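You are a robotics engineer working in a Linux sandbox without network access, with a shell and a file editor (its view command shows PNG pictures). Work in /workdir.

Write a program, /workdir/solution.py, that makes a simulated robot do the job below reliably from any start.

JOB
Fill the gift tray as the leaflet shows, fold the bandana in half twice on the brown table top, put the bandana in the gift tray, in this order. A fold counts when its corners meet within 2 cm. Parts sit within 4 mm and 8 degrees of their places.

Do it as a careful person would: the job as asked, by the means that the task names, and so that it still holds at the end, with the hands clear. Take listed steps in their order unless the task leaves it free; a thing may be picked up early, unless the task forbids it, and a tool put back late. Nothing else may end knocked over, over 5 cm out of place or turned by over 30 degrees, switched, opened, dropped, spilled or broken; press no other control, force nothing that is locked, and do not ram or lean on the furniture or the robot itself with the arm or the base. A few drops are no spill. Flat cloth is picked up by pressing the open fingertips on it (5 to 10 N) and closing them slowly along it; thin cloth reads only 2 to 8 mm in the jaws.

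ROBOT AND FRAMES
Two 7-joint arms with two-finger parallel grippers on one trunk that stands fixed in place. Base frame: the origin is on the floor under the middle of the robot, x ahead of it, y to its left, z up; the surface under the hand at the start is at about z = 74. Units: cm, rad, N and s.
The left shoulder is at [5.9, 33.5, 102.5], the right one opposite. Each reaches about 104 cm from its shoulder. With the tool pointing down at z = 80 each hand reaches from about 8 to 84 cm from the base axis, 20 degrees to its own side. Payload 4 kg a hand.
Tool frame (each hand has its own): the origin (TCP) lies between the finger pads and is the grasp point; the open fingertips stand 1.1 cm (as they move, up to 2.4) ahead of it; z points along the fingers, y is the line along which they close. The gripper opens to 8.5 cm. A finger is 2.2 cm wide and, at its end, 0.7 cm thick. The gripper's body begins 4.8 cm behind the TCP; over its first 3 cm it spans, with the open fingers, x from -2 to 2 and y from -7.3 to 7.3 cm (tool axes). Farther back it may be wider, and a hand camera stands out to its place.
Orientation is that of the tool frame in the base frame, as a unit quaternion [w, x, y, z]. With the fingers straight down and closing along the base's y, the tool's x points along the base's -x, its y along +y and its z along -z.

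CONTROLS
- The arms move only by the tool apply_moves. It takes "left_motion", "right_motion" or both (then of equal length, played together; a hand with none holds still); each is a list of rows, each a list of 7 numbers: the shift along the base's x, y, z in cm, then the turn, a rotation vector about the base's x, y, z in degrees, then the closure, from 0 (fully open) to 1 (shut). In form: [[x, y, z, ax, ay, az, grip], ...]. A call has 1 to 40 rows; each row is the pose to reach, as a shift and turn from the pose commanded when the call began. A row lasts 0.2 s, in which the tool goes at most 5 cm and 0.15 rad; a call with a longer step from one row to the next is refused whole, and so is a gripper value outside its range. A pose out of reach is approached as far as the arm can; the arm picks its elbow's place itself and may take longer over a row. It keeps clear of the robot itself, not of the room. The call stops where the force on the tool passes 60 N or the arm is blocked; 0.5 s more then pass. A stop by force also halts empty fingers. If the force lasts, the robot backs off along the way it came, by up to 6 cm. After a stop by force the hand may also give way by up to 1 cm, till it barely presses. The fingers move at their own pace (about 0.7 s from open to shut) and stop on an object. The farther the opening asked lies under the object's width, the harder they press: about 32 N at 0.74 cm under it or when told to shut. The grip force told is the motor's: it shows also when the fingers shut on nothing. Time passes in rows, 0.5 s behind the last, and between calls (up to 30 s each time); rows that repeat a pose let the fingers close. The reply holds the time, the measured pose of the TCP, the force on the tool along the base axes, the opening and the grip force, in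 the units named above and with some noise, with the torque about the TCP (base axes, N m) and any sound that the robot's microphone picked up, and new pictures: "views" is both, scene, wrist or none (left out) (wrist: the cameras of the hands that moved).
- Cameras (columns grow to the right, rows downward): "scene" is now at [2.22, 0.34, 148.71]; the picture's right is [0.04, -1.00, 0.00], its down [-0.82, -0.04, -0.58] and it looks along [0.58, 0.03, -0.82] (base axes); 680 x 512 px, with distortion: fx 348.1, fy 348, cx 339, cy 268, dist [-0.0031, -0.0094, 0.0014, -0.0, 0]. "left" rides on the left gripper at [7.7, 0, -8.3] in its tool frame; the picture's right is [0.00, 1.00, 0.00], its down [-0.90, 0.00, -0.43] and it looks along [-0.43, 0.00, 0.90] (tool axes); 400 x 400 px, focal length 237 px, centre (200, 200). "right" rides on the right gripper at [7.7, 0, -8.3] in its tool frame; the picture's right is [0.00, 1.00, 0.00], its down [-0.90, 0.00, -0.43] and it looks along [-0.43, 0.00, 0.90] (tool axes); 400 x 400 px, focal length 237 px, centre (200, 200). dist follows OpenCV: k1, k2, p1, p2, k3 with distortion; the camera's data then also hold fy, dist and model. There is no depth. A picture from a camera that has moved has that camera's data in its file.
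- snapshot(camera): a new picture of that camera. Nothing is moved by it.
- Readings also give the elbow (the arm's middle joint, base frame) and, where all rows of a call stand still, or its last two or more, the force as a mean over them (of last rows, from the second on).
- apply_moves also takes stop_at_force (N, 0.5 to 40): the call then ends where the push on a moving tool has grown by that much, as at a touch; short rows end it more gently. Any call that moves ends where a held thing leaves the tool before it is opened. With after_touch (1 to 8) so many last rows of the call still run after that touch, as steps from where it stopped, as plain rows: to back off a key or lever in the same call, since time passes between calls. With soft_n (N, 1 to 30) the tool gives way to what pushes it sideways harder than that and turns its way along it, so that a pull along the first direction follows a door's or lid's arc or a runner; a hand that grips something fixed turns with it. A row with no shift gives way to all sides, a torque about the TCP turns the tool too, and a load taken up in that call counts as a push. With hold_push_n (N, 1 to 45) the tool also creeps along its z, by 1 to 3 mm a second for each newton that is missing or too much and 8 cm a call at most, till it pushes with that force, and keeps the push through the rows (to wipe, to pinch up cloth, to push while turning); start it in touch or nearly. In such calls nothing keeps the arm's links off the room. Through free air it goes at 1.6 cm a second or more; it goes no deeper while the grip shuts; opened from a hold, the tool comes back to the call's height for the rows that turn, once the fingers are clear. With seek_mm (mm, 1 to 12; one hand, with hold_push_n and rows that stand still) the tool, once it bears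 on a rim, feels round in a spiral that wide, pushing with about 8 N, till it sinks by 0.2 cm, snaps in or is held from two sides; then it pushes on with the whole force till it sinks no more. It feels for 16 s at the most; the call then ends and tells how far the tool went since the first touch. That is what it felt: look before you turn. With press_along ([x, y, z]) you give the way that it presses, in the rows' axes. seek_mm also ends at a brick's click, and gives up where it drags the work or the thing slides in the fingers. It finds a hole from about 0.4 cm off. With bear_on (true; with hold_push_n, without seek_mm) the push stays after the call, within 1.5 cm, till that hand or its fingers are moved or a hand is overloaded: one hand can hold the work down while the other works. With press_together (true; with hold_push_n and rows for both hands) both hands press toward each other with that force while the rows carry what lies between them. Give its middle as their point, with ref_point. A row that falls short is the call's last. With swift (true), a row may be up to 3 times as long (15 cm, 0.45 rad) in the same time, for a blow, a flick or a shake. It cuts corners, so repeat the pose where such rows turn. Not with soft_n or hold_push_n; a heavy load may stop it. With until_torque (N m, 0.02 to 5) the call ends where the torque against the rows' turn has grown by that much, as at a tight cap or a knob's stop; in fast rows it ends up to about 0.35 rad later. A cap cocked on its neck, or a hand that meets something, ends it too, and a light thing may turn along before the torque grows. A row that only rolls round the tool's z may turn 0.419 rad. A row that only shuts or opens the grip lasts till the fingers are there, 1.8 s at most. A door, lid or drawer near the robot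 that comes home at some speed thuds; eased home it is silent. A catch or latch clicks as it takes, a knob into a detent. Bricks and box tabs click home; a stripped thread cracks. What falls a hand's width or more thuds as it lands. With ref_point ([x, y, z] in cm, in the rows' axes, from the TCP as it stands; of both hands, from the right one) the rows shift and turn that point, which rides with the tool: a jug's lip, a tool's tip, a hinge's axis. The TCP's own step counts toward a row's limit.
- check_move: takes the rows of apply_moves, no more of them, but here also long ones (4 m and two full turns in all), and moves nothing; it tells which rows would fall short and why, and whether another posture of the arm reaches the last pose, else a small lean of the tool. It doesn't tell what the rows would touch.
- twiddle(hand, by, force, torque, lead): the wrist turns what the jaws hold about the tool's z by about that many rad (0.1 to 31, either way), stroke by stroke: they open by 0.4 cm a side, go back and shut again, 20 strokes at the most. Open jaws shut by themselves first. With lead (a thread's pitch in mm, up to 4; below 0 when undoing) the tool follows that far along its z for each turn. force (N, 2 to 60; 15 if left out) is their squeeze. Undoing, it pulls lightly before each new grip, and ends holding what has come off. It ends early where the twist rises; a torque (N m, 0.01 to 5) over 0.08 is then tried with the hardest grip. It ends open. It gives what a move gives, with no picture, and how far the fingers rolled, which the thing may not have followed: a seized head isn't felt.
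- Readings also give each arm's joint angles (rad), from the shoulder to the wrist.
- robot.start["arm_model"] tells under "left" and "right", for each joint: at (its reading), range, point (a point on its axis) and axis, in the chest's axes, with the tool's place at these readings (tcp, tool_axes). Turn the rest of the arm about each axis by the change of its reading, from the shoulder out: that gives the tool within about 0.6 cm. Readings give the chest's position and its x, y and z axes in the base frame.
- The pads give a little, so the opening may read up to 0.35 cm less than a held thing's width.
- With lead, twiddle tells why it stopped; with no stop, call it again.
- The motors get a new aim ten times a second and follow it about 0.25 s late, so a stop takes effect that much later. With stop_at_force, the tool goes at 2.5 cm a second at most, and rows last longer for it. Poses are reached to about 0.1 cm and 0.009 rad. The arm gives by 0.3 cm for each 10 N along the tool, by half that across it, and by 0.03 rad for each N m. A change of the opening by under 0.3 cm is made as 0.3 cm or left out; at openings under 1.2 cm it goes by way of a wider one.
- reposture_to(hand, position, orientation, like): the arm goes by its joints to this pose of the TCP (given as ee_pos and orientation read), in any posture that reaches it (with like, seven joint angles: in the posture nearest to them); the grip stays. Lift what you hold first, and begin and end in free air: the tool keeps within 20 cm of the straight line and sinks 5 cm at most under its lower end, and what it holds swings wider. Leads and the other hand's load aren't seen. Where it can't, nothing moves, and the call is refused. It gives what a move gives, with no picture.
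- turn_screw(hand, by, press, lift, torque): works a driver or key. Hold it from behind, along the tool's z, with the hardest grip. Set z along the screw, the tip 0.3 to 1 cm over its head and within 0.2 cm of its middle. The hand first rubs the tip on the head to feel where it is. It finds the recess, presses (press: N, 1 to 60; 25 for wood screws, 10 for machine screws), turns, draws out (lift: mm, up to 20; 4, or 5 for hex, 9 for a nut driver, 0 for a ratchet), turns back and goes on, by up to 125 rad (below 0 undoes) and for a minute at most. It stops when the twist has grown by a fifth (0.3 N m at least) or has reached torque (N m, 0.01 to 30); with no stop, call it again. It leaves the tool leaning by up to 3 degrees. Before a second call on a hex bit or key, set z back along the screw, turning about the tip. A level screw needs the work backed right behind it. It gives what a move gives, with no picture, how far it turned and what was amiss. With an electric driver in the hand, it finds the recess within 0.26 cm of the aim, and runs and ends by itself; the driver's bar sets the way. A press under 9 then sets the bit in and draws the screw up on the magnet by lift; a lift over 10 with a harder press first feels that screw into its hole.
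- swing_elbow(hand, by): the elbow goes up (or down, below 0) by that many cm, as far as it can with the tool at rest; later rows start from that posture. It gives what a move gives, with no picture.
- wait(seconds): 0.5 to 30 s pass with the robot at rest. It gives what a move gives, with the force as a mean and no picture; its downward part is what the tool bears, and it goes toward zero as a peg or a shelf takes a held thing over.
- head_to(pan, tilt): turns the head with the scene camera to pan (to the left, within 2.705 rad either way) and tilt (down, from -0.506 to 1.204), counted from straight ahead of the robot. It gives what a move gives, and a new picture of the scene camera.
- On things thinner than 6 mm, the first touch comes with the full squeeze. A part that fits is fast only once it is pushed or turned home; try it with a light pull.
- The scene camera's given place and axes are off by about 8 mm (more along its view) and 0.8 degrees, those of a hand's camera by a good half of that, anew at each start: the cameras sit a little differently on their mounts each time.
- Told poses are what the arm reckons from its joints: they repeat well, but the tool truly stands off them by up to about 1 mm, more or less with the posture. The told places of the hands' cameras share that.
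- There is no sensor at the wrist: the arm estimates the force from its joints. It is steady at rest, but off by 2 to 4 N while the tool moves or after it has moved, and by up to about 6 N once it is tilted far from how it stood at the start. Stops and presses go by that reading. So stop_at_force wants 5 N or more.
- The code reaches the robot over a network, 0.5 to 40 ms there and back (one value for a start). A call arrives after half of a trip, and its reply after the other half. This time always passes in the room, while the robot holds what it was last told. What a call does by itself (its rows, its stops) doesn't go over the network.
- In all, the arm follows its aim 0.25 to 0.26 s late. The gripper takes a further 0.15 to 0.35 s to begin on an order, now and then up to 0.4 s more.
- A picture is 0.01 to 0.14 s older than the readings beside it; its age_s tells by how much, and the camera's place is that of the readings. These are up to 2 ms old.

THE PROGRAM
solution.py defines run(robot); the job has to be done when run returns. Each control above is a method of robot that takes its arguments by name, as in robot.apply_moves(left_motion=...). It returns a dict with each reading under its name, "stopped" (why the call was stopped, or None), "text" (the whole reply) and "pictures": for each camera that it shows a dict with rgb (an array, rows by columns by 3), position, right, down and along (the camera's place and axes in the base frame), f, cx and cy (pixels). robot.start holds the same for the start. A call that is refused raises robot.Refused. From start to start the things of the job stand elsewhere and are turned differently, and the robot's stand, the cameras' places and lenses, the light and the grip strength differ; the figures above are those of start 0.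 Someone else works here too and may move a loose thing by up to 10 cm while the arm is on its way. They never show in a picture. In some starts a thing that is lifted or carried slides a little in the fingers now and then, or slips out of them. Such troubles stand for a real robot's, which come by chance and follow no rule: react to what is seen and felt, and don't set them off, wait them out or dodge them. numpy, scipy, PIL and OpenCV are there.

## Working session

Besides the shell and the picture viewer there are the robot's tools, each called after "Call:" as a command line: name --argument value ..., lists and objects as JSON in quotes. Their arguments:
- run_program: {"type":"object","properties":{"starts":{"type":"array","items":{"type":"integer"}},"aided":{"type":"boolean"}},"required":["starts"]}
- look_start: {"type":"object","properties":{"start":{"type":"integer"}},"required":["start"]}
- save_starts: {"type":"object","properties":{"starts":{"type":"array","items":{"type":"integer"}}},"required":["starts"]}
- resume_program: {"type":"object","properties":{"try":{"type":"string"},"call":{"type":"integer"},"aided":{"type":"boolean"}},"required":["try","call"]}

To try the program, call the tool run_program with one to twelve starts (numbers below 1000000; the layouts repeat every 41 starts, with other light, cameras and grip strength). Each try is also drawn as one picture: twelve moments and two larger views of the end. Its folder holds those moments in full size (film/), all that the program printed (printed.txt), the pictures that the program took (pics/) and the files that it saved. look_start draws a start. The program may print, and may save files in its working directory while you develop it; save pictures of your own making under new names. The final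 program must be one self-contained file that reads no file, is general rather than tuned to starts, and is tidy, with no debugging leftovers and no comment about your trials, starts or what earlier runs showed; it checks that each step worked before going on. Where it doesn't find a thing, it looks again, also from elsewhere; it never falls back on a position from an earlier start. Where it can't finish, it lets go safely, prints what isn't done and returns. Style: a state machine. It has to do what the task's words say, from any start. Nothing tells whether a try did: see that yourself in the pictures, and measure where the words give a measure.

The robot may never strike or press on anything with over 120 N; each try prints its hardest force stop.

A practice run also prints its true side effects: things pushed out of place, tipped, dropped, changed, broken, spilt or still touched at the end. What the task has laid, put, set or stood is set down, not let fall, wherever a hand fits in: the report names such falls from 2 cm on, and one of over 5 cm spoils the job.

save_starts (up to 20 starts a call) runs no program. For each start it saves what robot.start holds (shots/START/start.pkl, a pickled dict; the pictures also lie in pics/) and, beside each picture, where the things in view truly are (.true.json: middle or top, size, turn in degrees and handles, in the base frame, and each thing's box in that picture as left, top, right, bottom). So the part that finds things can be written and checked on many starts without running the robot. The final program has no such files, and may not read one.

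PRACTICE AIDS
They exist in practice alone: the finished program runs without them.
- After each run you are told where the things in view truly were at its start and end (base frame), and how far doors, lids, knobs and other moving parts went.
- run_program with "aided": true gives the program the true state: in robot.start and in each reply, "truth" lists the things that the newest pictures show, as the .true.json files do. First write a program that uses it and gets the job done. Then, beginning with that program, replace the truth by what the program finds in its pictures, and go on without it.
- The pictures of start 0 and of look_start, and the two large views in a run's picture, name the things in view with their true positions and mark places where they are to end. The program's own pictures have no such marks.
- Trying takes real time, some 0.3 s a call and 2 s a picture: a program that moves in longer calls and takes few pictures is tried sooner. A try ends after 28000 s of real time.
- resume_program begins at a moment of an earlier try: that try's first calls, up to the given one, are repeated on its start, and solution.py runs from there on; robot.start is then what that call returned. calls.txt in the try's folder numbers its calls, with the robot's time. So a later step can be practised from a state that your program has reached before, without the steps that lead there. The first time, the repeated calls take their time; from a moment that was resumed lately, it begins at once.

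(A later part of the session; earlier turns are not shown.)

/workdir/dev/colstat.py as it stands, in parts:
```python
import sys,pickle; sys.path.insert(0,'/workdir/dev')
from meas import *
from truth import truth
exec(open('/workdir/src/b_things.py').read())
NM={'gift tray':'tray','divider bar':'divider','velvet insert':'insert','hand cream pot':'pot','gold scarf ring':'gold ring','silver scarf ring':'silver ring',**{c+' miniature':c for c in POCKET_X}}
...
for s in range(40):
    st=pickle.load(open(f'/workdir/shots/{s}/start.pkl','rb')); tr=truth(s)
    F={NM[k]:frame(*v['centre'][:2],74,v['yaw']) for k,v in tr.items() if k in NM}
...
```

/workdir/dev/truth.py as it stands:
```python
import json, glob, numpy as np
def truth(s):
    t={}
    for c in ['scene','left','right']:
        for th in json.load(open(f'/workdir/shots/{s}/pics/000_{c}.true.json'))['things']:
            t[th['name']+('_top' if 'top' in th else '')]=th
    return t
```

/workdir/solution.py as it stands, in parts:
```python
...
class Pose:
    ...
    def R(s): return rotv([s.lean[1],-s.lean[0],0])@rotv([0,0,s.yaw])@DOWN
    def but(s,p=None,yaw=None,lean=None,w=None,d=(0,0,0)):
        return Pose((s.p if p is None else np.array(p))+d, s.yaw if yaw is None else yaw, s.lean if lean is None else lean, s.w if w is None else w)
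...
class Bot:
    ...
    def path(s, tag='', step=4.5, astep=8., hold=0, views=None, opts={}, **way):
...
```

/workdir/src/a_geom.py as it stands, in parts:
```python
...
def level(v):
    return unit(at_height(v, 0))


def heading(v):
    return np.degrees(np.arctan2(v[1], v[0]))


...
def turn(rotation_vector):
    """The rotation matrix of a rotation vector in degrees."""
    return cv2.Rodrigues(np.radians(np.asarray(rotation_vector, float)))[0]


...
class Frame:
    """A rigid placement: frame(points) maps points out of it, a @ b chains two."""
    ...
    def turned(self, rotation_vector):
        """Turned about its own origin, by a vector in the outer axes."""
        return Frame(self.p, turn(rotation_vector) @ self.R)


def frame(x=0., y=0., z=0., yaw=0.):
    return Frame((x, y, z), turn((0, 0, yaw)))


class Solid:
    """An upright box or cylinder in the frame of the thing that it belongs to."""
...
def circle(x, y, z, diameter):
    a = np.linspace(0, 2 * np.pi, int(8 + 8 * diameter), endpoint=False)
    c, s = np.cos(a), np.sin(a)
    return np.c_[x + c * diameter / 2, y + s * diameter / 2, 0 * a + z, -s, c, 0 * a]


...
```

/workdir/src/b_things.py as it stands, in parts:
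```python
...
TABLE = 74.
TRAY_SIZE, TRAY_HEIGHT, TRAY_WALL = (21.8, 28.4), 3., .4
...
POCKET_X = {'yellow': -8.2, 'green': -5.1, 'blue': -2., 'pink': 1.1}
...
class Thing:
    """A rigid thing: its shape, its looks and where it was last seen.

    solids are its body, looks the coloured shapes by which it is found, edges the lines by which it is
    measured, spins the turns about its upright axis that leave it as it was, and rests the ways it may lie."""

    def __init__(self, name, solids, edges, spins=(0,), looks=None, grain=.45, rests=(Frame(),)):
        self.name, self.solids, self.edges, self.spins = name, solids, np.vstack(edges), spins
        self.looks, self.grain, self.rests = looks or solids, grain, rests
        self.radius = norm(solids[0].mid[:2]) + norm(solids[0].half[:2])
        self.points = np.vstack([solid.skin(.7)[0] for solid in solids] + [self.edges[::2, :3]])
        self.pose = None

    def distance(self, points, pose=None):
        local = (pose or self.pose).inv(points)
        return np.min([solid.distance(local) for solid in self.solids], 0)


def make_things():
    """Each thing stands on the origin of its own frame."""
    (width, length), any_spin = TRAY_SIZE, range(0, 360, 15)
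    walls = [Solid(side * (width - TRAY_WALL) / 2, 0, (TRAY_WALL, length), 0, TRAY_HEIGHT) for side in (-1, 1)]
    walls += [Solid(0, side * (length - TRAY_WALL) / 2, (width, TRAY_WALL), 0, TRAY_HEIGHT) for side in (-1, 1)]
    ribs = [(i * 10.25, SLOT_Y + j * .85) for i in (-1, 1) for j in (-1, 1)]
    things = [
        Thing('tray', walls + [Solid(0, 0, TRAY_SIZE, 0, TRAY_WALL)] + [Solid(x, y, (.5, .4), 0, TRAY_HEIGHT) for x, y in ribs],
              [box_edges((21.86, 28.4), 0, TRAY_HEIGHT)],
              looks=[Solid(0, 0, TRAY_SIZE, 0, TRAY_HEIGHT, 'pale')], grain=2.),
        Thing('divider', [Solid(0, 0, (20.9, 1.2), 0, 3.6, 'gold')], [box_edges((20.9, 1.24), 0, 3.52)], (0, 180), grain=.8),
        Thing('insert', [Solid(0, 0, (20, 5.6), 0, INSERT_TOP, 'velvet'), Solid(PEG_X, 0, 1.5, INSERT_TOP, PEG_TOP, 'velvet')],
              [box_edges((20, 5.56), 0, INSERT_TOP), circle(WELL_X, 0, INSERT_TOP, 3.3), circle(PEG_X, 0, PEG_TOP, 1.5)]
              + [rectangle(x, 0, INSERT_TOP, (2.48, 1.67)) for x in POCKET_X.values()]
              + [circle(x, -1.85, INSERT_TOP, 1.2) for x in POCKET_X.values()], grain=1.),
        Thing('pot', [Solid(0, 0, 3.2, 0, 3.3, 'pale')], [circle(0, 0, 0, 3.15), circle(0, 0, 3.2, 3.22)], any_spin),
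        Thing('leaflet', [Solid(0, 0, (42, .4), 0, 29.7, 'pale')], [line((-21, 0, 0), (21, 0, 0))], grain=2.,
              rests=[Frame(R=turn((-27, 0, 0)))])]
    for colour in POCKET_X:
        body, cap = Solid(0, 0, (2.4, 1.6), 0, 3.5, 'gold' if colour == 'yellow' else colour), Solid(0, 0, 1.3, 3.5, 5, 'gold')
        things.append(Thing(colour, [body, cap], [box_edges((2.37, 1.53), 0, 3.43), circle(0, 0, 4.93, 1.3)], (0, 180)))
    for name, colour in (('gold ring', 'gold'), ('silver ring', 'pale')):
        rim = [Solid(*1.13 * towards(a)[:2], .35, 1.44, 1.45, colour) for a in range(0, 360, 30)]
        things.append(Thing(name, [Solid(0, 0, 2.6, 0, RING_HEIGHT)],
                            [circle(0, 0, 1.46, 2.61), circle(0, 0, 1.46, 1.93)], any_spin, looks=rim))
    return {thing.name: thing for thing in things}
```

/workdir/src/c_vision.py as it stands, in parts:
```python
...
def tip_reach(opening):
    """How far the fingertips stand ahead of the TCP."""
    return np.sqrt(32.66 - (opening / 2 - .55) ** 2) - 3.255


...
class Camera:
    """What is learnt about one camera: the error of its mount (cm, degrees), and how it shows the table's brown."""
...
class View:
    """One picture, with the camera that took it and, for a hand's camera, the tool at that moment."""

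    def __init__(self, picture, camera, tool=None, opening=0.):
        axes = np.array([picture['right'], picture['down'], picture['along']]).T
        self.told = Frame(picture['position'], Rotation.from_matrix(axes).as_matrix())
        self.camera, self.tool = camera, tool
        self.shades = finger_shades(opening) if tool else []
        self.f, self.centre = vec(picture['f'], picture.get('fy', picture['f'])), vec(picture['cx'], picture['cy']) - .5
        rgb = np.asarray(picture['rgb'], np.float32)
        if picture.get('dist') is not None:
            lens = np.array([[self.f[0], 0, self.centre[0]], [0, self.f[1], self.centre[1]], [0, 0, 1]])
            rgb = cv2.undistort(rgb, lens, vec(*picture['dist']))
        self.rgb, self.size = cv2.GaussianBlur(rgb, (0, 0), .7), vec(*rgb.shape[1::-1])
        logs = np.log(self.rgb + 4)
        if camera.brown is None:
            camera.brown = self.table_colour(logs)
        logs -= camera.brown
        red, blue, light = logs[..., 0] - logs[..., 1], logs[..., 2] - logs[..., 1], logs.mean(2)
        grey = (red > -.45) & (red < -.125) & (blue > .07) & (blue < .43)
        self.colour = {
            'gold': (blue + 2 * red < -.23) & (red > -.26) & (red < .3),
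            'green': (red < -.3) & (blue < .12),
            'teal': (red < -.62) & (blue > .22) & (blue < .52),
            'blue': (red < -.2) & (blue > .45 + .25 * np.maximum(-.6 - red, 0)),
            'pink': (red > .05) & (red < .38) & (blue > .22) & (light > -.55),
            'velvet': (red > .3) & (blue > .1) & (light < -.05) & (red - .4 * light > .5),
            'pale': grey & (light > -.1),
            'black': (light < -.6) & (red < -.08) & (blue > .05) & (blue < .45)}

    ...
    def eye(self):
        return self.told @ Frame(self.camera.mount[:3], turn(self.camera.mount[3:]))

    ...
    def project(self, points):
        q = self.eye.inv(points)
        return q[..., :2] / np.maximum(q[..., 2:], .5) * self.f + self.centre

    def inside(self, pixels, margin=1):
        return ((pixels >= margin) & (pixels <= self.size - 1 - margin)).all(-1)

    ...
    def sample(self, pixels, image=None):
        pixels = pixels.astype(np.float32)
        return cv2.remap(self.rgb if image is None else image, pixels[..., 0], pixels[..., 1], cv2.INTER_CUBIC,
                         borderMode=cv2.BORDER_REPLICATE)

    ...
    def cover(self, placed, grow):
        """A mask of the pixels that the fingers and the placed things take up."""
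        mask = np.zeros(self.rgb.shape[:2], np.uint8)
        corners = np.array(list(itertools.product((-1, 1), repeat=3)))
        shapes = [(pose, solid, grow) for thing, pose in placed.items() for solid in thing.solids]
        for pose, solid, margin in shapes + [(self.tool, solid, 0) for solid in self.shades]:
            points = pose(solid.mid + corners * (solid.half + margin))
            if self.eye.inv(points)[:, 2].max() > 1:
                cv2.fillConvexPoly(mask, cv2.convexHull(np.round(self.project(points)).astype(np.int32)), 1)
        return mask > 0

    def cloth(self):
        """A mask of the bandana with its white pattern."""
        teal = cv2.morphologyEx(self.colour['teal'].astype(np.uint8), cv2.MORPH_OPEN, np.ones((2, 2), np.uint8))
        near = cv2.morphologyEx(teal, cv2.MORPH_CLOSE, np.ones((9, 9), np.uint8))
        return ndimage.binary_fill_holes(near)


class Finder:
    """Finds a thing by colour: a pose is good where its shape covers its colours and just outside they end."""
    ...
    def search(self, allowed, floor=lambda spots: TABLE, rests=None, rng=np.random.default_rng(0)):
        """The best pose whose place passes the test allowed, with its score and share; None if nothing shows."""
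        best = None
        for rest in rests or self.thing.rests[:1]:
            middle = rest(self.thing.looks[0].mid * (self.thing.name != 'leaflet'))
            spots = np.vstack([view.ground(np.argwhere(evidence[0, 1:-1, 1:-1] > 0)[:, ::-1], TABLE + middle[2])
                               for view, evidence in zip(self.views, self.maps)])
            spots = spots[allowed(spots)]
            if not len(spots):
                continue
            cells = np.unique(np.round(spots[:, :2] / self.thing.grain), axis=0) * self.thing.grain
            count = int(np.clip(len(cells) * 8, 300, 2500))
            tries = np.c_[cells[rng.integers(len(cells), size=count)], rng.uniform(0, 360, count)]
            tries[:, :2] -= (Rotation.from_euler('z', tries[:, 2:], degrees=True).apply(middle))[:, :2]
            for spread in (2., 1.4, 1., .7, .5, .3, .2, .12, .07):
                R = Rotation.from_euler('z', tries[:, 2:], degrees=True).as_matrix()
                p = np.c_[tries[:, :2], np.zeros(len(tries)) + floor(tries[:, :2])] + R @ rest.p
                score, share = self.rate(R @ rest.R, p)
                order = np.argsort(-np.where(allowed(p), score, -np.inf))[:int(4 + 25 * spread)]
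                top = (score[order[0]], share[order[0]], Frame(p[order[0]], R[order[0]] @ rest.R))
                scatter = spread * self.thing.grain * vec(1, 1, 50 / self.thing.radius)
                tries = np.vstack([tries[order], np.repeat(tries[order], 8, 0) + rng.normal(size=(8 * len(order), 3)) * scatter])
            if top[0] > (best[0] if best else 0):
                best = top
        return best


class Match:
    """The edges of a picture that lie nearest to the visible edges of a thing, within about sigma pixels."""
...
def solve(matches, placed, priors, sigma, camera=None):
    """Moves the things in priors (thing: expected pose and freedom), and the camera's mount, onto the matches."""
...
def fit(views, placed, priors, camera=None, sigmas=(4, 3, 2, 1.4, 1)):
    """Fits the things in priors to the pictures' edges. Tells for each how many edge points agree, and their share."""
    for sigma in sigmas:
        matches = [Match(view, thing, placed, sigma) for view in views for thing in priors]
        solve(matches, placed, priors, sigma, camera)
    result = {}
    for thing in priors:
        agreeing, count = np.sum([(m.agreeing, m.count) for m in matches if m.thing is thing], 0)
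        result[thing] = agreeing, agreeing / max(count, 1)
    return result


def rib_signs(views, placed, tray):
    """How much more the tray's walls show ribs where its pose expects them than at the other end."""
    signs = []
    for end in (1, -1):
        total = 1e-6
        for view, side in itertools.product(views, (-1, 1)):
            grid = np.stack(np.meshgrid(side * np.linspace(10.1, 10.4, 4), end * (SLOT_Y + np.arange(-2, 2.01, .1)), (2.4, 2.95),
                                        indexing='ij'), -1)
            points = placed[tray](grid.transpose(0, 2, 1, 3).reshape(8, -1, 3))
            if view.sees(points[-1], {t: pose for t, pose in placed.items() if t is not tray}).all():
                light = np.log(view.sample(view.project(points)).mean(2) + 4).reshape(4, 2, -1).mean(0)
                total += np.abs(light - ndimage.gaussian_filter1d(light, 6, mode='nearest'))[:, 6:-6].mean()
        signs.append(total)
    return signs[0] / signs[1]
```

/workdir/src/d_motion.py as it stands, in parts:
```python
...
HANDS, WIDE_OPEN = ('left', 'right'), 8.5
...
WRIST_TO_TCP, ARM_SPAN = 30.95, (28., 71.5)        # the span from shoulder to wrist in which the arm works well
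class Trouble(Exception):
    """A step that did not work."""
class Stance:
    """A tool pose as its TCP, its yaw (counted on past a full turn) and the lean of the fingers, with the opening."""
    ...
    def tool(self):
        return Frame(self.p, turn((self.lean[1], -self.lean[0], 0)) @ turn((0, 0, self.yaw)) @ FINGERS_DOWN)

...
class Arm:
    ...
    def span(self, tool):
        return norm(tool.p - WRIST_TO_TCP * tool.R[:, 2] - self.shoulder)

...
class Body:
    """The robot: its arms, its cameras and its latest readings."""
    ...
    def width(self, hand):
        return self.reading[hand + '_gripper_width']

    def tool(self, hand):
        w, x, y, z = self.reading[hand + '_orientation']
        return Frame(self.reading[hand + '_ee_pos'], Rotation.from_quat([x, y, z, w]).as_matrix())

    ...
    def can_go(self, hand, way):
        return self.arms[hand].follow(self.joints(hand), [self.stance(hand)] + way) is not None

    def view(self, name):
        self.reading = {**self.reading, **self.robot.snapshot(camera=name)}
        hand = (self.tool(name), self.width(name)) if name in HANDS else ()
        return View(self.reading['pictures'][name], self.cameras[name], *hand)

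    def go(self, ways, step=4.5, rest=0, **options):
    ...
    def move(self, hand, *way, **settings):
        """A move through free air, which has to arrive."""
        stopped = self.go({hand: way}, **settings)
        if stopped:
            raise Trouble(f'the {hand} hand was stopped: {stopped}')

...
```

```bash
cd /workdir; df -h . | tail -1; python3 - <<'E'
s=open('src/b_things.py').read()
s=s.replace('''        self.pose = None

    def distance(self, points, pose=None):
        local = (pose or self.pose).inv(points)
''','''
    def distance(self, points, pose):
        local = pose.inv(points)
''')
s=s.replace('''its shape, its looks and where it was last seen.

    solids''','''its shape and its looks.

    solids''')
open('src/b_things.py','w').write(s)
E
cat > src/e_scene.py <<'E'


# ---------------------------------------------------------------- knowing where things are

CRUISE = 89.                                        # the TCP's height on its way over the table
PARTS = ('divider', 'insert', 'yellow', 'green', 'blue', 'pink', 'pot', 'gold ring', 'silver ring')


def hand_points(opening):
    """Points on the fingers, and on the rest of the hand with its camera, in the tool frame."""
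    fingers = []
    for back in (0, .6, 1.3, 2, 2.8, 3.6, 4.4, 5.2, 6, 7):
        thick, half = np.interp(back, (0, 3.6, 4.6, 6), (.75, 1.45, 2.6, 3.1)), np.interp(back, (3.2, 4.2), (1.1, 1.9))
        fingers += [(x * half, side * (opening / 2 + y * thick), tip_reach(opening) - back)
                    for x in (-1, 0, 1) for y in (0, .5, 1) for side in (-1, 1)]
    palm = list(itertools.product((-2, 0, 2), (-2, 0, 2), (-4.8,))) + list(itertools.product((-4, 0, 4), (-6.5, -3, 0, 3, 6.5), (-8,)))
    camera = list(itertools.product((5.8, 7.7, 9.7), (-1.8, 0, 1.8), (-7.5, -11)))
    wrist = [(7.5 * x, 5 * y, z) for x, y, _ in map(towards, range(0, 360, 30)) for z in (-13, -18, -24)]
    return np.array(fingers), np.array(palm + camera + wrist, float)


def in_reach_of_view(spots):
    return (np.abs(spots[:, 0] - 70) < 45) & (np.abs(spots[:, 1] + 8) < 78)


class Scene:
    """Where the things are, and the looks and ways by which the hands find them."""

    def __init__(self, body):
        self.body, self.things = body, make_things()
        self.placed = {}
        self.tray, self.insert, self.leaflet = (self.things[name] for name in ('tray', 'insert', 'leaflet'))

    def others(self, *things):
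        return {thing: pose for thing, pose in self.placed.items() if thing not in things}

    def clearance(self, points, *ignored):
        """The least distance from the points to any thing but the ignored ones, up to 3 cm."""
        least, middle = 3., points.mean(0)
        extent = norm((points - middle)[:, :2], axis=1).max()
        for thing, pose in self.others(*ignored).items():
            if thing is self.leaflet or norm((pose.p - middle)[:2]) < extent + thing.radius + 5:
                least = min(least, thing.distance(points, pose).min())
        return least

    def floor(self, spots):
        """The height of what a thing would rest on at these places: the tray's floor or the table."""
        if self.tray not in self.placed:
            return TABLE
        local = self.placed[self.tray].inv(np.c_[spots[:, :2], np.zeros(len(spots))])
        return TABLE + TRAY_WALL * (np.abs(local[:, :2]) < np.divide(TRAY_SIZE, 2)).all(1)

    # ---- ways

    def off_the_leaflet(self, stance):
        """The stance, drawn back from the leaflet far enough for the hand to turn there."""
        if self.leaflet not in self.placed:
            return stance
        pose = self.placed[self.leaflet]
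        offset, back = stance.p - pose.p, level(pose.R[:, 2])
        near = offset @ back + 13 - .45 * (stance.p[2] - 8 - TABLE)
        return stance.but(by=-back * near) if near > 0 and abs(offset @ pose.R[:, 0]) < 36 else stance

    def way(self, start, goal, cruise=CRUISE):
        """Up, across and down from one stance to another."""
        low, high = (stance.but(z=max(stance.p[2], cruise)) for stance in (start, goal))
        way = [low, self.off_the_leaflet(low), self.off_the_leaflet(high).but(opening=goal.opening), high, goal]
        return [b for a, b in zip([start] + way, way) if norm(a.p - b.p) + abs(a.yaw - b.yaw) > .05] or [goal]

    def travel(self, hand, goal, cruise=CRUISE, rest=1):
        self.body.move(hand, *self.way(self.body.stance(hand), goal, cruise), rest=rest)

    def park(self, *hands):
        """Takes hands out to their sides, clear of the things and of the head's view."""
        for hand in hands:
            p = vec(26, 68 if hand == 'left' else -68, 100)
            self.travel(hand, Stance(p, self.body.arms[hand].bearing(p) + 180, opening=self.body.asked[hand]), 96, rest=0)

    def look(self, point, height, yaw=None, hand='right'):
        """A picture from over a point, with the wrist turned as near to yaw (from the arm's bearing) as it can be."""
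        arm, now = self.body.arms[hand], self.body.stance(hand)
        bearing, outward = arm.bearing(point), level(point - arm.shoulder)
        yaw = np.clip(now.yaw - bearing, 50, 310) if yaw is None else yaw
        for lean, spin in sorted(itertools.product((0, 10, 20, 30, 40, 50, -15), (0, 30, -30, 70, -70, 120, -120)),
                                 key=lambda choice: 2.5 * abs(choice[0]) + abs(choice[1])):
            stance = Stance(point, bearing + yaw + spin, outward * lean, now.opening)
            stance = stance.but(by=-stance.tool.R[:, 2] * height)
            if (ARM_SPAN[0] < arm.span(stance.tool) < ARM_SPAN[1]
                    and self.clearance(stance.tool(np.vstack(hand_points(now.opening)))) > 2
                    and self.body.can_go(hand, self.way(now, stance))):
                self.travel(hand, stance)
                return self.body.view(hand)
        raise Trouble('there is no place to look from')

    # ---- finding

    def settle(self, views, thing, pose, sigmas=(4, 3, 2, 1.4, 1)):
        """A resting thing's pose refined on the edges in the pictures, how many of them agree, and their share."""
        placed = {**self.placed, thing: pose}
        agreeing, share = fit(views, placed, {thing: (pose, ON_THE_TABLE)}, sigmas=sigmas)[thing]
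        return placed[thing], agreeing, share

    def find(self, thing, views, near=None, within=14., lying=False):
        """Searches the pictures for a thing, and keeps its pose if it shows well enough."""
        def allowed(spots):
            return in_reach_of_view(spots) if near is None else norm((spots - near)[:, :2], axis=1) < within
        floor = self.floor if thing.name in PARTS else lambda spots: TABLE
        found = Finder(thing, views, self.others(thing)).search(allowed, floor, thing.rests if lying else None)
        if found is None or found[1] < .45:
            print('  not found', thing.name, found and found[:2])  #D
            return False
        pose = found[2]
        if thing is not self.leaflet:
            flips = [pose, pose.turned((0, 0, 180))] if thing is self.insert else [pose]
            pose, agreeing, share = max((self.settle(views, thing, p, (3, 2, 1.4, 1)) for p in flips), key=lambda result: result[1])
            print('  found', thing.name, round(found[0]), round(found[1], 2), agreeing, round(share, 2), pose.p, round(heading(pose.R[:, 0]), 1))  #D
            if share < .45 or agreeing < 12:
                return False
        self.placed[thing] = pose
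        return True

    def overview(self):
        """Finds the large things from the head, with both hands out of the way."""
        self.park(*HANDS)
        large = [self.things[name] for name in ('insert', 'divider', 'leaflet', 'tray')]
        for pan, tilt in ((-.1, .95), (-.45, .85), (.25, 1.05)):
            self.body.robot.head_to(pan=pan, tilt=tilt)
            view = self.body.view('scene')
            if all([thing in self.placed or self.find(thing, [view]) for thing in large]):
                return view
        raise Trouble('not found: ' + ', '.join(thing.name for thing in large if thing not in self.placed))

    def calibrate(self, views, things):
        """Finds the error of a camera's mount from its pictures of large things."""
        camera, matches = views[0].camera, []
        for view in views:
            kept = dict(self.placed)
            for thing in things:
                if view.inside(view.project(kept[thing].p), 30) and self.find(thing, [view], kept[thing].p, 4):
                    if self.placed[thing].R[:, 0] @ kept[thing].R[:, 0] < 0 and thing is not self.insert:
                        self.placed[thing] = self.placed[thing].turned((0, 0, 180))
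                    matches.append(Match(view, thing, self.placed, 1))
        priors = {thing: (self.placed[thing], ON_THE_TABLE) for thing in things}
        for sigma in (40, 10, 3):
            solve(matches, self.placed, priors, sigma, camera)
        return fit(views, self.placed, priors, camera, (3, 2, 1.4, 1, 1))

    def survey(self):
        """Finds all things to a fraction of a millimetre, and the error of the right hand's camera with them."""
        overview = self.overview()
        middle, tray = self.placed[self.insert].p, self.placed[self.tray].p
        views = [self.look(tray, 27, 170), self.look(middle + (-3, -3, 0), 28, 80), self.look(middle, 14, 110),
                 self.look(middle, 14, 250), self.look(middle + (-3, 8, 0), 28, 280)]
        result = self.calibrate(views, [self.insert, self.tray, self.things['divider']])
        print('mount', views[0].camera.mount, [(t.name, r) for t, r in result.items()])  #D
        if min(share for _, share in result.values()) < .5:
            raise Trouble('the pictures do not agree with one another')
        ribs = rib_signs(views, self.placed, self.tray)
        print('ribs', ribs)  #D
        if ribs < 1:
            self.placed[self.tray] = self.placed[self.tray].turned((0, 0, 180))
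        for name in ('green', 'blue', 'pink', 'yellow', 'pot', 'gold ring', 'silver ring'):
            self.find(self.things[name], views)
        known = [thing for thing in self.placed if thing is not self.leaflet]
        fit(views, self.placed, {thing: (self.placed[thing], ON_THE_TABLE) for thing in known}, views[0].camera, (2, 1.4, 1))
        print('mount', views[0].camera.mount)  #D
        return overview, views
E
cat > dev/wrap.py <<'E'


# ---- development only
import pickle, time, traceback, sys
np.set_printoptions(precision=2, suppress=True, linewidth=200)
NM={'gift tray':'tray','divider bar':'divider','velvet insert':'insert','hand cream pot':'pot','gold scarf ring':'gold ring','silver scarf ring':'silver ring','leaflet':'leaflet','bandana':'bandana',**{c+' miniature':c for c in POCKET_X}}
class Logged:
    def __init__(s, robot):
        s.r=robot; s.log=[]; s.truth={}; s.start=robot.start; s.Refused=robot.Refused; s.n=0; s.f=open('calls.log','w'); s.keep('start',{},robot.start); s.t0=time.time()
    def keep(s,name,kw,rep):
        for t in rep.get('truth',[]):
            if 'top' not in t: s.truth[NM.get(t['name'],t['name'])]=t
        r=dict(rep); r['pictures']={k:{**p,'rgb':cv2.imencode('.png',np.asarray(p['rgb']))[1]} for k,p in rep.get('pictures',{}).items()}
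        s.log.append((name,kw,r))
    def __getattr__(s,name):
        def call(**kw):
            rep=getattr(s.r,name)(**kw); s.keep(name,kw,rep); s.n+=1
            line=f"{s.n} {name[:5]} t{rep.get('time_s',0):.1f} r{time.time()-s.t0:.0f} "+' '.join(f'{k}={v}' for k,v in kw.items() if 'motion' not in k)
            for h in HANDS:
                if h+'_motion' in kw: line+=f" {h[0]}[{len(kw[h+'_motion'])}] {np.array(rep[h+'_ee_pos'])} F{rep[h+'_force']} w{rep[h+'_gripper_width']} g{rep[h+'_grasp_force']} q{np.round(rep[h+'_joint angles'],1)[[2,5,6]]}"
            s.f.write(line+' '+str(rep.get('stopped') or '')+'\n'); s.f.flush()
            return rep
        return call
class Tee:
    def __init__(s,f): s.f=f; s.o=sys.stdout
    def write(s,t): s.f.write(t)
    def flush(s): s.f.flush()
def compare(scene,truth):
    for t,p in scene.placed.items():
        if t.name in truth and t.name!='leaflet':
            u=truth[t.name]; per=360/len(t.spins)
            print('  err',t.name,(p.p[:2]-u['centre'][:2]),round((heading(p.R[:,0])-u['yaw']+per/2)%per-per/2,1) if per>20 else '')
_run=globals().get('run')
def run(robot):
    global LOG
    LOG=Logged(robot); out=sys.stdout; sys.stdout=Tee(LOG.f); end='ok'
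    try: (globals().get('exp') or _run)(LOG)
    except Exception: end=traceback.format_exc()[-600:]; traceback.print_exc(file=sys.stdout)
    finally:
        sys.stdout=out; pickle.dump(LOG.log,open('log.pkl','wb')); LOG.f.close()
        print(end); print('\n'.join(l for l in open('calls.log').read().split('\n') if l.startswith('!'))[-900:])
E
cat > dev/e_survey.py <<'E'
def exp(robot):
    scene=Scene(Body(robot))
    try: scene.survey()
    finally: compare(scene,robot.truth)
E
cat > dev/build.sh <<'E'
cd /workdir; cat src/*.py dev/wrap.py "$@" > solution.py; python3 -m py_compile solution.py
E
cat > dev/replay.py <<'E'
import sys,os,pickle,cv2,numpy as np
class Done(Exception): pass
def load(run):
    L=pickle.load(open(f'/workdir/runs/{run}/log.pkl','rb'))
    for n,k,r in L:
        for p in r['pictures'].values(): p['rgb']=cv2.imdecode(p['rgb'],1)
    return L
class Replay:
    class Refused(Exception): pass
    def __init__(s,run): s.L=load(run); s.start=s.L[0][2]; s.i=0
    def __getattr__(s,name):
        def call(**kw):
            s.i+=1
            while s.i<len(s.L) and s.L[s.i][0]!=name and name=='snapshot': s.i+=1
            if s.i>=len(s.L): raise Done()
            if s.L[s.i][0]!=name: s.i-=1
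            return s.L[s.i][2]
        return call
if __name__=='__main__':
    os.makedirs('/workdir/tmp/rp',exist_ok=True); os.chdir('/workdir/tmp/rp')
    G={}; exec(compile(open('/workdir/solution.py').read(),'/workdir/solution.py','exec'),G)
    for r in sys.argv[1:]:
        G['run'](Replay(r)); print('==',r); print(''.join(l for l in open('calls.log') if not l[0].isdigit()))
E
sh dev/build.sh dev/e_survey.py
cat > tmp/r.py <<'E'
import sys,pickle,time; sys.path.insert(0,'/workdir/dev')
from truth import truth
exec(open('solution.py').read())
for s in (1,3,8,13,21,24):
    st=pickle.load(open(f'shots/{s}/start.pkl','rb')); R=type('',(),dict(start=st)); sc=Scene(Body(R)); t0=time.time()
    v=View(st['pictures']['scene'],Camera())
    for n in('insert','divider','leaflet','tray'): sc.find(sc.things[n],[v])
    tr={NM[k]:u for k,u in truth(s).items() if k in NM}; compare(sc,tr); p=sc.placed.get(sc.leaflet); print(time.time()-t0,p and (p.p,heading(p.R[:,0])),tr.get('leaflet',{}).get('centre'),tr.get('leaflet',{}).get('yaw'))
E
python3 tmp/r.py
```

```text
/dev/vda        252G  1.7G   80G   3% /
  found insert 1561 0.94 375 0.98 [ 58.65 -18.84  74.  ] -88.3
  found divider 745 0.99 46 0.39 [ 55.62 -54.03  74.  ] -141.2
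  found tray 6703 0.99 141 0.92 [ 57.41 -46.29  74.  ] 7.1
  err insert [ 0.15 -0.04] -0.3
  err tray [ 0.11 -0.29] 0.1
1.1095716953277588 (array([ 28.98, -55.65,  74.  ]), np.float64(174.1708355438546)) [86.6, -43.8, 87.3] -91.0
  found insert 890 0.81 349 0.94 [ 71.99 -12.7   74.  ] 85.9
  found divider 788 0.99 104 0.88 [ 53.37 -61.78  74.  ] -157.0
  found tray 5350 0.98 91 0.52 [ 53.2  -52.27  74.  ] 112.5
  err insert [-1.21  2.  ] -0.1
  err divider [-12.63 -43.98] -68.0
  err tray [-0.6   2.73] -0.5
0.9453985691070557 (array([ 33.62, -67.84,  74.  ]), np.float64(161.21434784413225)) None None
  found insert 1365 0.93 369 0.99 [61.99 -8.79 74.  ] -90.9
  found divider 638 0.99 34 0.3 [ 55.41 -55.9   74.  ] 47.5
  found tray 5708 1.0 145 0.95 [ 58.48 -49.67  74.  ] 6.5
  err insert [ 0.59 -0.49] 0.1
  err tray [ 0.68 -0.77] 0.5
1.0153617858886719 (array([ 35.41, -61.91,  74.  ]), np.float64(177.19057568364718)) [86.3, -37.3, 87.3] -77.0
  found insert 2251 0.94 349 0.95 [54.73 -6.49 74.  ] -103.4
  found divider 1078 0.99 29 0.26 [ 45.98 -44.11  74.  ] -134.6
  found tray 11048 1.0 142 0.82 [ 51.18 -39.27  74.  ] -7.8
  err insert [-1.47  0.11] -0.4
  err tray [-1.62  0.03] -179.8
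0.9141204357147217 (array([ 94.43, -64.43,  74.  ]), np.float64(-122.45979826740403)) [85.4, -32.7, 87.3] -101.0
  found insert 1039 0.91 364 0.99 [ 66.88 -21.83  74.  ] 76.8
  found divider 582 0.99 58 0.49 [ 55.21 -49.65  74.  ] -108.5
  found tray 7194 0.99 56 0.32 [ 29.76 -68.84  74.  ] 40.0
  err insert [1.68 0.67] 0.8
  err divider [ -5.39 -43.95] 75.5
0.9807519912719727 (array([25.57, 52.37, 74.  ]), np.float64(-7.72408682052847)) None None
  found insert 1379 0.9 379 0.99 [70.09 -0.16 74.  ] -70.4
  found divider 1022 0.97 14 0.18 [ 61.55 -83.21  74.  ] -168.0
  found tray 7093 0.99 160 0.91 [ 67.35 -36.63  74.  ] 162.2
  err insert [0.69 0.24] -0.4
  err tray [0.85 0.17] -179.8
0.8710191249847412 (array([ 91.52, -76.72,  74.  ]), np.float64(-126.45082566950559)) None None
```

```bash
cd /workdir; cat > dev/ed.py <<'E'
def sub(f,*pairs):
    f='/workdir/'+f; s=open(f).read()
    for a,b in zip(pairs[::2],pairs[1::2]):
        assert s.count(a)==1,(f,s.count(a),a)
        s=s.replace(a,b)
    open(f,'w').write(s)
def between(f,a,b,new):
    f='/workdir/'+f; s=open(f).read(); assert s.count(a)==1,(s.count(a),a); i=s.index(a); j=s.index(b,i+1) if b else len(s)
    open(f,'w').write(s[:i]+new+s[j:])
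E
python3 - <<'E'
import sys; sys.path.insert(0,'dev')
from ed import *
sub('src/c_vision.py',"(blue + 2 * red < -.23) & (red > -.26)","(blue + 2 * red < -.23) & (blue < -.03) & (red > -.26)",
"            'pale': grey","            'brown': (np.abs(red) < .13) & (np.abs(blue + 1.7 * red) < .17),\n            'pale': grey",
'''def __init__(self, picture, camera, tool=None, opening=0.):''','''def __init__(self, picture, camera, tool=None, opening=0., limbs=()):''',
"self.camera, self.tool = camera, tool","self.camera, self.tool, self.limbs = camera, tool, limbs",
'''with the camera that took it and, for a hand's camera, the tool at that moment."""''','''with the camera that took it, its hand's tool at that moment, and points along the arms in view."""''',
'''        return mask > 0
''','''        for point in self.limbs:
            depth = self.eye.inv(point)[2]
            if depth > 12:
                cv2.circle(mask, np.round(self.project(point)).astype(int).tolist(), int(8 * self.f[0] / depth), 1, -1)
        return mask > 0
''',"that the fingers and the placed","that the arms, the fingers and the placed",
"middle = rest(self.thing.looks[0].mid * (self.thing.name != 'leaflet'))","middle = rest(self.thing.looks[0].mid)")
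sub('src/d_motion.py','''        hand = (self.tool(name), self.width(name)) if name in HANDS else ()
        return View(self.reading['pictures'][name], self.cameras[name], *hand)
''','''        picture, camera = self.reading['pictures'][name], self.cameras[name]
        if name in HANDS:
            return View(picture, camera, self.tool(name), self.width(name))
        return View(picture, camera, limbs=np.vstack([self.limbs(hand) for hand in HANDS]))

    def limbs(self, hand):
        """Points along an arm, from the trunk to the hand."""
        shoulder, tool = self.arms[hand].shoulder, self.tool(hand)
        joints = [shoulder * (0, .3, 1), shoulder, self.reading[hand + '_elbow'], tool((0, 0, -WRIST_TO_TCP)), tool((0, 0, -5))]
        return np.vstack([np.linspace(a, b, 12) for a, b in zip(joints, joints[1:])])
''')
sub('src/b_things.py',"29.7, 'pale')], [line((-21, 0, 0), (21, 0, 0))], grain=2.,\n","29.7)], [line((-21, 0, 0), (21, 0, 0))], grain=1.5,\n              looks=[Solid(0, 0, (42, .1), 0, 8, 'pale')] + [Solid(x, 0, (10, .1), 0, 8, 'brown') for x in (-27, 27)],\n")
between('src/e_scene.py','    def find(self','    def overview','''    def find(self, thing, views, near=None, within=14., lying=False):
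        """Searches the pictures for a thing, and keeps its pose if it shows well enough."""
        finder, refuted = Finder(thing, views, self.others(thing)), []

        def allowed(spots):
            chosen = in_reach_of_view(spots) if near is None else norm((spots - near)[:, :2], axis=1) < within
            return np.all([chosen] + [norm((spots - spot)[:, :2], axis=1) > thing.radius for spot in refuted], 0)

        for _ in range(3):
            found = finder.search(allowed, self.floor if thing.name in PARTS else lambda spots: TABLE, thing.rests if lying else None)
            if found is None:
                break
            _, coloured, pose = found
            flips = [pose, pose.turned((0, 0, 180))] if thing is self.insert else [pose]
            pose, agreeing, share = max((self.settle(views, thing, p, (3, 2, 1.4, 1)) for p in flips), key=lambda result: result[1])
            print('  found', thing.name, round(found[0]), round(found[1], 2), agreeing, round(share, 2), pose.p, round(heading(pose.R[:, 0]), 1))  #D
            if coloured > .45 and share > .5 and agreeing >= 12:
                self.placed[thing] = pose
                return True
            refuted.append(pose.p)
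        return False

''')
E
sh dev/build.sh dev/e_survey.py; sed -i "s/v=View(st\['pictures'\]\['scene'\],Camera())/v=View(st['pictures']['scene'],Camera(),limbs=np.vstack([sc.body.limbs(h) for h in HANDS]))/" tmp/r.py; python3 tmp/r.py | grep -v 'insert'
```

```text
  found divider 458 0.99 110 0.94 [ 75.78 -11.46  74.  ] 137.8
  found leaflet 2806 0.95 6 0.26 [ 49.64 -46.84  74.  ] -126.4
  found leaflet 2322 0.98 12 0.5 [ 82.84 -42.28  74.  ] -105.8
  found leaflet 2077 0.97 10 0.42 [104.03 -46.46  74.  ] -72.4
  found tray 5676 0.99 158 0.91 [ 57.42 -46.29  74.  ] 7.2
  err divider [ 0.38 -0.06] -0.2
  err tray [ 0.12 -0.29] 0.2
1.38478684425354 None [86.6, -43.8, 87.3] -91.0
  found divider 611 0.99 107 0.9 [ 65.11 -15.97  74.  ] -89.3
  found leaflet 2943 0.97 11 0.46 [ 86.27 -34.92  74.  ] -99.8
  found leaflet 2503 0.84 7 0.29 [ 47.22 -53.08  74.  ] -124.9
  found leaflet 2002 0.84 12 0.5 [107.28 -43.32  74.  ] -125.3
  found tray 6466 0.98 89 0.51 [ 53.2  -52.29  74.  ] 112.4
  err divider [-0.89  1.83] -0.3
  err tray [-0.6   2.71] -0.6
1.1566367149353027 None None None
  found divider 474 0.99 88 0.99 [ 67.19 -15.52  74.  ] -89.7
  found leaflet 2690 0.93 17 0.71 [ 81.22 -35.44  74.  ] -97.7
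  found tray 5579 1.0 168 0.97 [ 58.48 -49.68  74.  ] 6.5
  err divider [ 0.69 -0.52] 0.3
  err tray [ 0.68 -0.78] 0.5
0.7354285717010498 (array([ 81.22, -35.44,  74.  ]), np.float64(-97.65465979593257)) [86.3, -37.3, 87.3] -77.0
  found divider 999 1.0 107 0.97 [65.4  -4.29 74.  ] -92.1
  found leaflet 5188 0.83 8 0.33 [ 46.67 -39.16  74.  ] -133.1
  found leaflet 3766 0.99 16 0.67 [ 78.21 -29.36  74.  ] -121.1
  found tray 11097 1.0 134 0.77 [ 51.17 -39.27  74.  ] -7.8
  err divider [-1.4   0.11] -0.1
  err tray [-1.63  0.03] -179.8
1.0309371948242188 (array([ 78.21, -29.36,  74.  ]), np.float64(-121.07905686209864)) [85.4, -32.7, 87.3] -101.0
  found divider 169 0.96 148 0.97 [61.81 -4.65 74.  ] -3.4
  found leaflet 2053 0.97 13 0.54 [ 96.26 -30.62  74.  ] -122.3
  found tray 2925 0.96 107 0.61 [ 63.81 -56.23  74.  ] 161.8
  err divider [1.21 1.05] 0.6
  err tray [2.51 0.17] -179.2
0.7168459892272949 (array([ 96.26, -30.62,  74.  ]), np.float64(-122.2551606480381)) None None
  found divider 672 0.99 114 0.97 [83.76  2.01 74.  ] 103.3
  found leaflet 4027 0.95 24 1.0 [ 74.06 -84.57  74.  ] 179.5
  found tray 6199 1.0 161 0.91 [ 67.36 -36.63  74.  ] -17.8
  err divider [0.96 0.31] 0.3
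  err tray [0.86 0.17] 0.2
0.8024780750274658 (array([ 74.06, -84.57,  74.  ]), np.float64(179.52643256504098)) None None
```

```bash
cd /workdir; python3 - <<'E'
import sys; sys.path.insert(0,'dev')
from ed import *
between('src/b_things.py',"        Thing('leaflet'","    for colour in POCKET_X","        Thing('leaflet', [Solid(0, 0, (42, .4), 0, 29.7)], [line((-21, 0, 0), (21, 0, 0))])]\n")
sub('src/c_vision.py','''def rib_signs(''','''def find_leaflet(view, others):
    """The leaflet's pose by its foot: a pale line as long as itself, with bare table before it and beside it."""
    x, y = np.meshgrid(np.arange(30, 130, .5), np.arange(-100, 60, .5), indexing='ij')
    pixels, known = view.project(np.stack([x, y, 0 * x + TABLE], -1)), ~view.cover(others, .5)
    contrast = view.sample(pixels, (known * (view.colour['pale'] * 1. - view.colour['brown'])).astype(np.float32)) * view.inside(pixels)
    offsets, best = np.stack(np.meshgrid(*[np.arange(-30, 30.1, .5)] * 2, 0, indexing='ij'), -1)[:, :, 0], (.55, None)
    for yaw in range(-130, -49, 2):
        along, behind, _ = np.moveaxis(frame(yaw=yaw).inv(offsets), -1, 0)
        face, front = (np.abs(along) < 20.5) & (behind > 0) & (behind < 1.5), (np.abs(along) < 21) & (behind < 0) & (behind > -1.5)
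        beside = (np.abs(along) > 22) & (np.abs(along) < 27) & (behind > 0) & (behind < 1.5)
        score = cv2.filter2D(contrast, -1, .4 * face / face.sum() - .3 * front / front.sum() - .3 * beside / beside.sum())
        k = np.unravel_index(score.argmax(), score.shape)
        if score[k] > best[0]:
            best = score[k], frame(x[k], y[k], TABLE, yaw) @ Frame(R=turn((-27, 0, 0)))
    print('  leaflet', best[0], best[1] and (best[1].p, heading(best[1].R[:, 0])))  #D
    return best[1]


def rib_signs(''')
sub('src/e_scene.py',"for name in ('insert', 'divider', 'leaflet', 'tray')]","for name in ('insert', 'divider', 'tray')]",
'''            if all([thing in self.placed or self.find(thing, [view]) for thing in large]):
                return view
        raise Trouble('not found: ' + ', '.join(thing.name for thing in large if thing not in self.placed))
''','''            if all([thing in self.placed or self.find(thing, [view]) for thing in large]):
                leaflet = find_leaflet(view, self.placed)
                if leaflet:
                    self.placed[self.leaflet] = leaflet
                    return view
        raise Trouble('not found: ' + ', '.join(thing.name for thing in large + [self.leaflet] if thing not in self.placed))
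''',"self.floor if thing.name in PARTS else lambda spots: TABLE, thing","self.floor if thing is not self.tray else lambda spots: TABLE, thing")
E
sh dev/build.sh dev/e_survey.py; sed -i "s/'leaflet','tray'): sc.find(sc.things\[n\],\[v\])/'tray'): sc.find(sc.things[n],[v])\n    find_leaflet(v,sc.placed)/" tmp/r.py; python3 tmp/r.py | grep -v 'insert\|tray\|divider'
```

```text
  leaflet 0.5776059 (array([40., 20., 74.]), np.float64(-84.0))
0.6532876491546631 None [86.6, -43.8, 87.3] -91.0
  leaflet 0.699501 (array([ 80.5, -37. ,  74. ]), np.float64(-82.0))
0.5480589866638184 None None None
  leaflet 0.76950765 (array([ 77.5, -39.5,  74. ]), np.float64(-78.0))
0.5585448741912842 None [86.3, -37.3, 87.3] -77.0
  leaflet 0.6145761 (array([ 74. , -31.5,  74. ]), np.float64(-102.0))
0.6555049419403076 None [85.4, -32.7, 87.3] -101.0
  leaflet 0.7621035 (array([ 89., -30.,  74.]), np.float64(-100.0))
0.5619349479675293 None None None
  leaflet 0.8577042 (array([ 91.5, -15.5,  74. ]), np.float64(-88.0))
0.5869178771972656 None None None
```

```bash
cd /workdir; python3 - <<'E'
import sys; sys.path.insert(0,'dev')
from ed import *
sub('src/c_vision.py',"~view.cover(others, .5)","~view.cover(others, .5) & ~view.cloth()")
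E
sh dev/build.sh dev/e_survey.py
```

```text
(no output)
```

Call:
run_program --starts '[7,14,21]' --aided true

```text
start 7: the program ran to its end; ended at 31 s after 16 calls; force stops 0; side effects: none; picture: runs/012_start7/film.png
truly, at the start (base frame, cm): gift tray middle [71.5, -43.1, 75.5], turned -87.0 degrees; divider bar middle [73.5, -10.2, 75.8], turned -85.0 degrees; velvet insert middle [65.7, -14.4, 77.3], turned -87.0 degrees; yellow miniature middle [54.0, -24.9, 76.5], turned -10.0 degrees; green miniature middle [85.4, -10.3, 76.5], turned -1.0 degrees; blue miniature middle [51.4, -20.3, 76.5], turned -172.0 degrees; pink miniature middle [55.2, -16.7, 76.5], turned 81.0 degrees; hand cream pot middle [53.5, -7.3, 75.6], turned 42.0 degrees; gold scarf ring middle [65.4, 3.3, 74.7], turned -68.0 degrees; silver scarf ring middle [87.1, -4.9, 74.7], turned -6.0 degrees; bandana middle [62.2, 27.2, 74.2], its own corners [[44.5, 41.7, 74.2], [47.2, 10.1, 74.1], [79.7, 11.9, 74.3], [77.4, 44.9, 74.1]], 94% lying open; brown table top top [80.5, -3.0, 74.0], turned -90.0 degrees; gift tray top [67.7, -43.3, 74.4], turned -87.0 degrees
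truly, at the end (base frame, cm): gift tray middle [71.5, -43.1, 75.5], turned -87.0 degrees; divider bar middle [73.5, -10.2, 75.8], turned -85.0 degrees; velvet insert middle [65.7, -14.4, 77.3], turned -87.0 degrees; yellow miniature middle [54.0, -24.9, 76.5], turned -10.0 degrees; green miniature middle [85.4, -10.3, 76.5], turned -1.0 degrees; blue miniature middle [51.4, -20.3, 76.5], turned -172.0 degrees; pink miniature middle [55.2, -16.7, 76.5], turned 81.0 degrees; hand cream pot middle [53.5, -7.3, 75.6], turned 42.0 degrees; gold scarf ring middle [65.4, 3.3, 74.7], turned -68.0 degrees; silver scarf ring middle [87.1, -4.9, 74.7], turned -6.0 degrees; bandana middle [62.2, 27.2, 74.2], its own corners [[44.5, 41.7, 74.2], [47.2, 10.1, 74.1], [79.7, 11.9, 74.3], [77.4, 44.9, 74.1]], 94% lying open; brown table top top [80.5, -3.0, 74.0], turned -90.0 degrees; gift tray top [67.7, -43.3, 74.4], turned -87.0 degrees
ok

start 14: the program ran to its end; ended at 27 s after 15 calls; force stops 0; side effects: none; picture: runs/012_start14/film.png
truly, at the start (base frame, cm): gift tray middle [70.1, -54.0, 75.5], turned 91.0 degrees; divider bar middle [89.7, -17.2, 75.8], turned -89.0 degrees; velvet insert middle [72.8, -19.7, 77.3], turned -94.0 degrees; yellow miniature middle [51.4, -33.8, 76.5], turned -14.0 degrees; green miniature middle [69.7, -33.4, 76.5], turned 41.0 degrees; blue miniature middle [59.4, -13.3, 76.5], turned -1.0 degrees; pink miniature middle [63.3, -4.5, 76.5], turned 94.0 degrees; hand cream pot middle [62.8, -37.4, 75.6], turned -79.0 degrees; gold scarf ring middle [61.5, -29.9, 74.7], turned -162.0 degrees; silver scarf ring middle [60.5, -21.1, 74.7], turned 87.0 degrees; bandana middle [71.7, 18.8, 74.2],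 its own corners [[55.3, 34.8, 74.2], [55.2, 3.0, 74.1], [87.8, 2.0, 74.3], [88.4, 35.0, 74.1]], 94% lying open; brown table top top [85.5, -13.0, 74.0], turned -90.0 degrees; gift tray top [73.9, -53.9, 74.4], turned 91.0 degrees
truly, at the end (base frame, cm): gift tray middle [70.1, -54.0, 75.5], turned 91.0 degrees; divider bar middle [89.7, -17.2, 75.8], turned -89.0 degrees; velvet insert middle [72.8, -19.7, 77.3], turned -94.0 degrees; yellow miniature middle [51.4, -33.8, 76.5], turned -14.0 degrees; green miniature middle [69.7, -33.4, 76.5], turned 41.0 degrees; blue miniature middle [59.4, -13.3, 76.5], turned -1.0 degrees; pink miniature middle [63.3, -4.5, 76.5], turned 94.0 degrees; hand cream pot middle [62.8, -37.4, 75.6], turned -79.0 degrees; gold scarf ring middle [61.5, -29.9, 74.7], turned -162.0 degrees; silver scarf ring middle [60.5, -21.1, 74.7], turned 87.0 degrees; bandana middle [71.7, 18.8, 74.2], its own corners [[55.3, 34.8, 74.2], [55.2, 3.0, 74.1], [87.8, 2.0, 74.3], [88.4, 35.0, 74.1]], 94% lying open; brown table top top [85.5, -13.0, 74.0], turned -90.0 degrees; gift tray top [73.9, -53.9, 74.4], turned 91.0 degrees
ok

start 21: the program ran to its end; ended at 28 s after 15 calls; force stops 0; side effects: none; picture: runs/012_start21/film.png
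truly, at the start (base frame, cm): gift tray middle [61.3, -56.4, 75.5], turned -19.0 degrees; divider bar middle [60.6, -5.7, 75.8], turned -4.0 degrees; velvet insert middle [65.2, -22.5, 77.3], turned 76.0 degrees; yellow miniature middle [77.8, -21.6, 76.5], turned 79.0 degrees; green miniature middle [56.2, -17.1, 76.5], turned 89.0 degrees; blue miniature middle [55.1, -10.2, 76.5], turned 134.0 degrees; pink miniature middle [60.5, -36.6, 76.5], turned 151.0 degrees; hand cream pot middle [42.3, -25.4, 75.6], turned 55.0 degrees; gold scarf ring middle [51.0, -19.7, 74.7], turned 124.0 degrees; silver scarf ring middle [51.7, -24.7, 74.7], turned 171.0 degrees; bandana middle [60.0, 14.0, 74.2], its own corners [[42.5, 28.7, 74.2], [44.8, -3.0, 74.1], [77.3, -1.6, 74.3], [75.4, 31.4, 74.1]], 94% lying open; brown table top top [75.5, -13.0, 74.0], turned -90.0 degrees; gift tray top [60.0, -60.0, 74.4], turned -19.0 degrees
truly, at the end (base frame, cm): gift tray middle [61.3, -56.4, 75.5], turned -19.0 degrees; divider bar middle [60.6, -5.7, 75.8], turned -4.0 degrees; velvet insert middle [65.2, -22.5, 77.3], turned 76.0 degrees; yellow miniature middle [77.8, -21.6, 76.5], turned 79.0 degrees; green miniature middle [56.2, -17.1, 76.5], turned 89.0 degrees; blue miniature middle [55.1, -10.2, 76.5], turned 134.0 degrees; pink miniature middle [60.5, -36.6, 76.5], turned 151.0 degrees; hand cream pot middle [42.3, -25.4, 75.6], turned 55.0 degrees; gold scarf ring middle [51.0, -19.7, 74.7], turned 124.0 degrees; silver scarf ring middle [51.7, -24.7, 74.7], turned 171.0 degrees; bandana middle [60.0, 14.0, 74.2], its own corners [[42.5, 28.7, 74.2], [44.8, -3.0, 74.1], [77.3, -1.6, 74.3], [75.4, 31.4, 74.1]], 94% lying open; brown table top top [75.5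, -13.0, 74.0], turned -90.0 degrees; gift tray top [60.0, -60.0, 74.4], turned -19.0 degrees; leaflet middle [96.2, -31.8, 87.3], turned -102.0 degrees
ok
```

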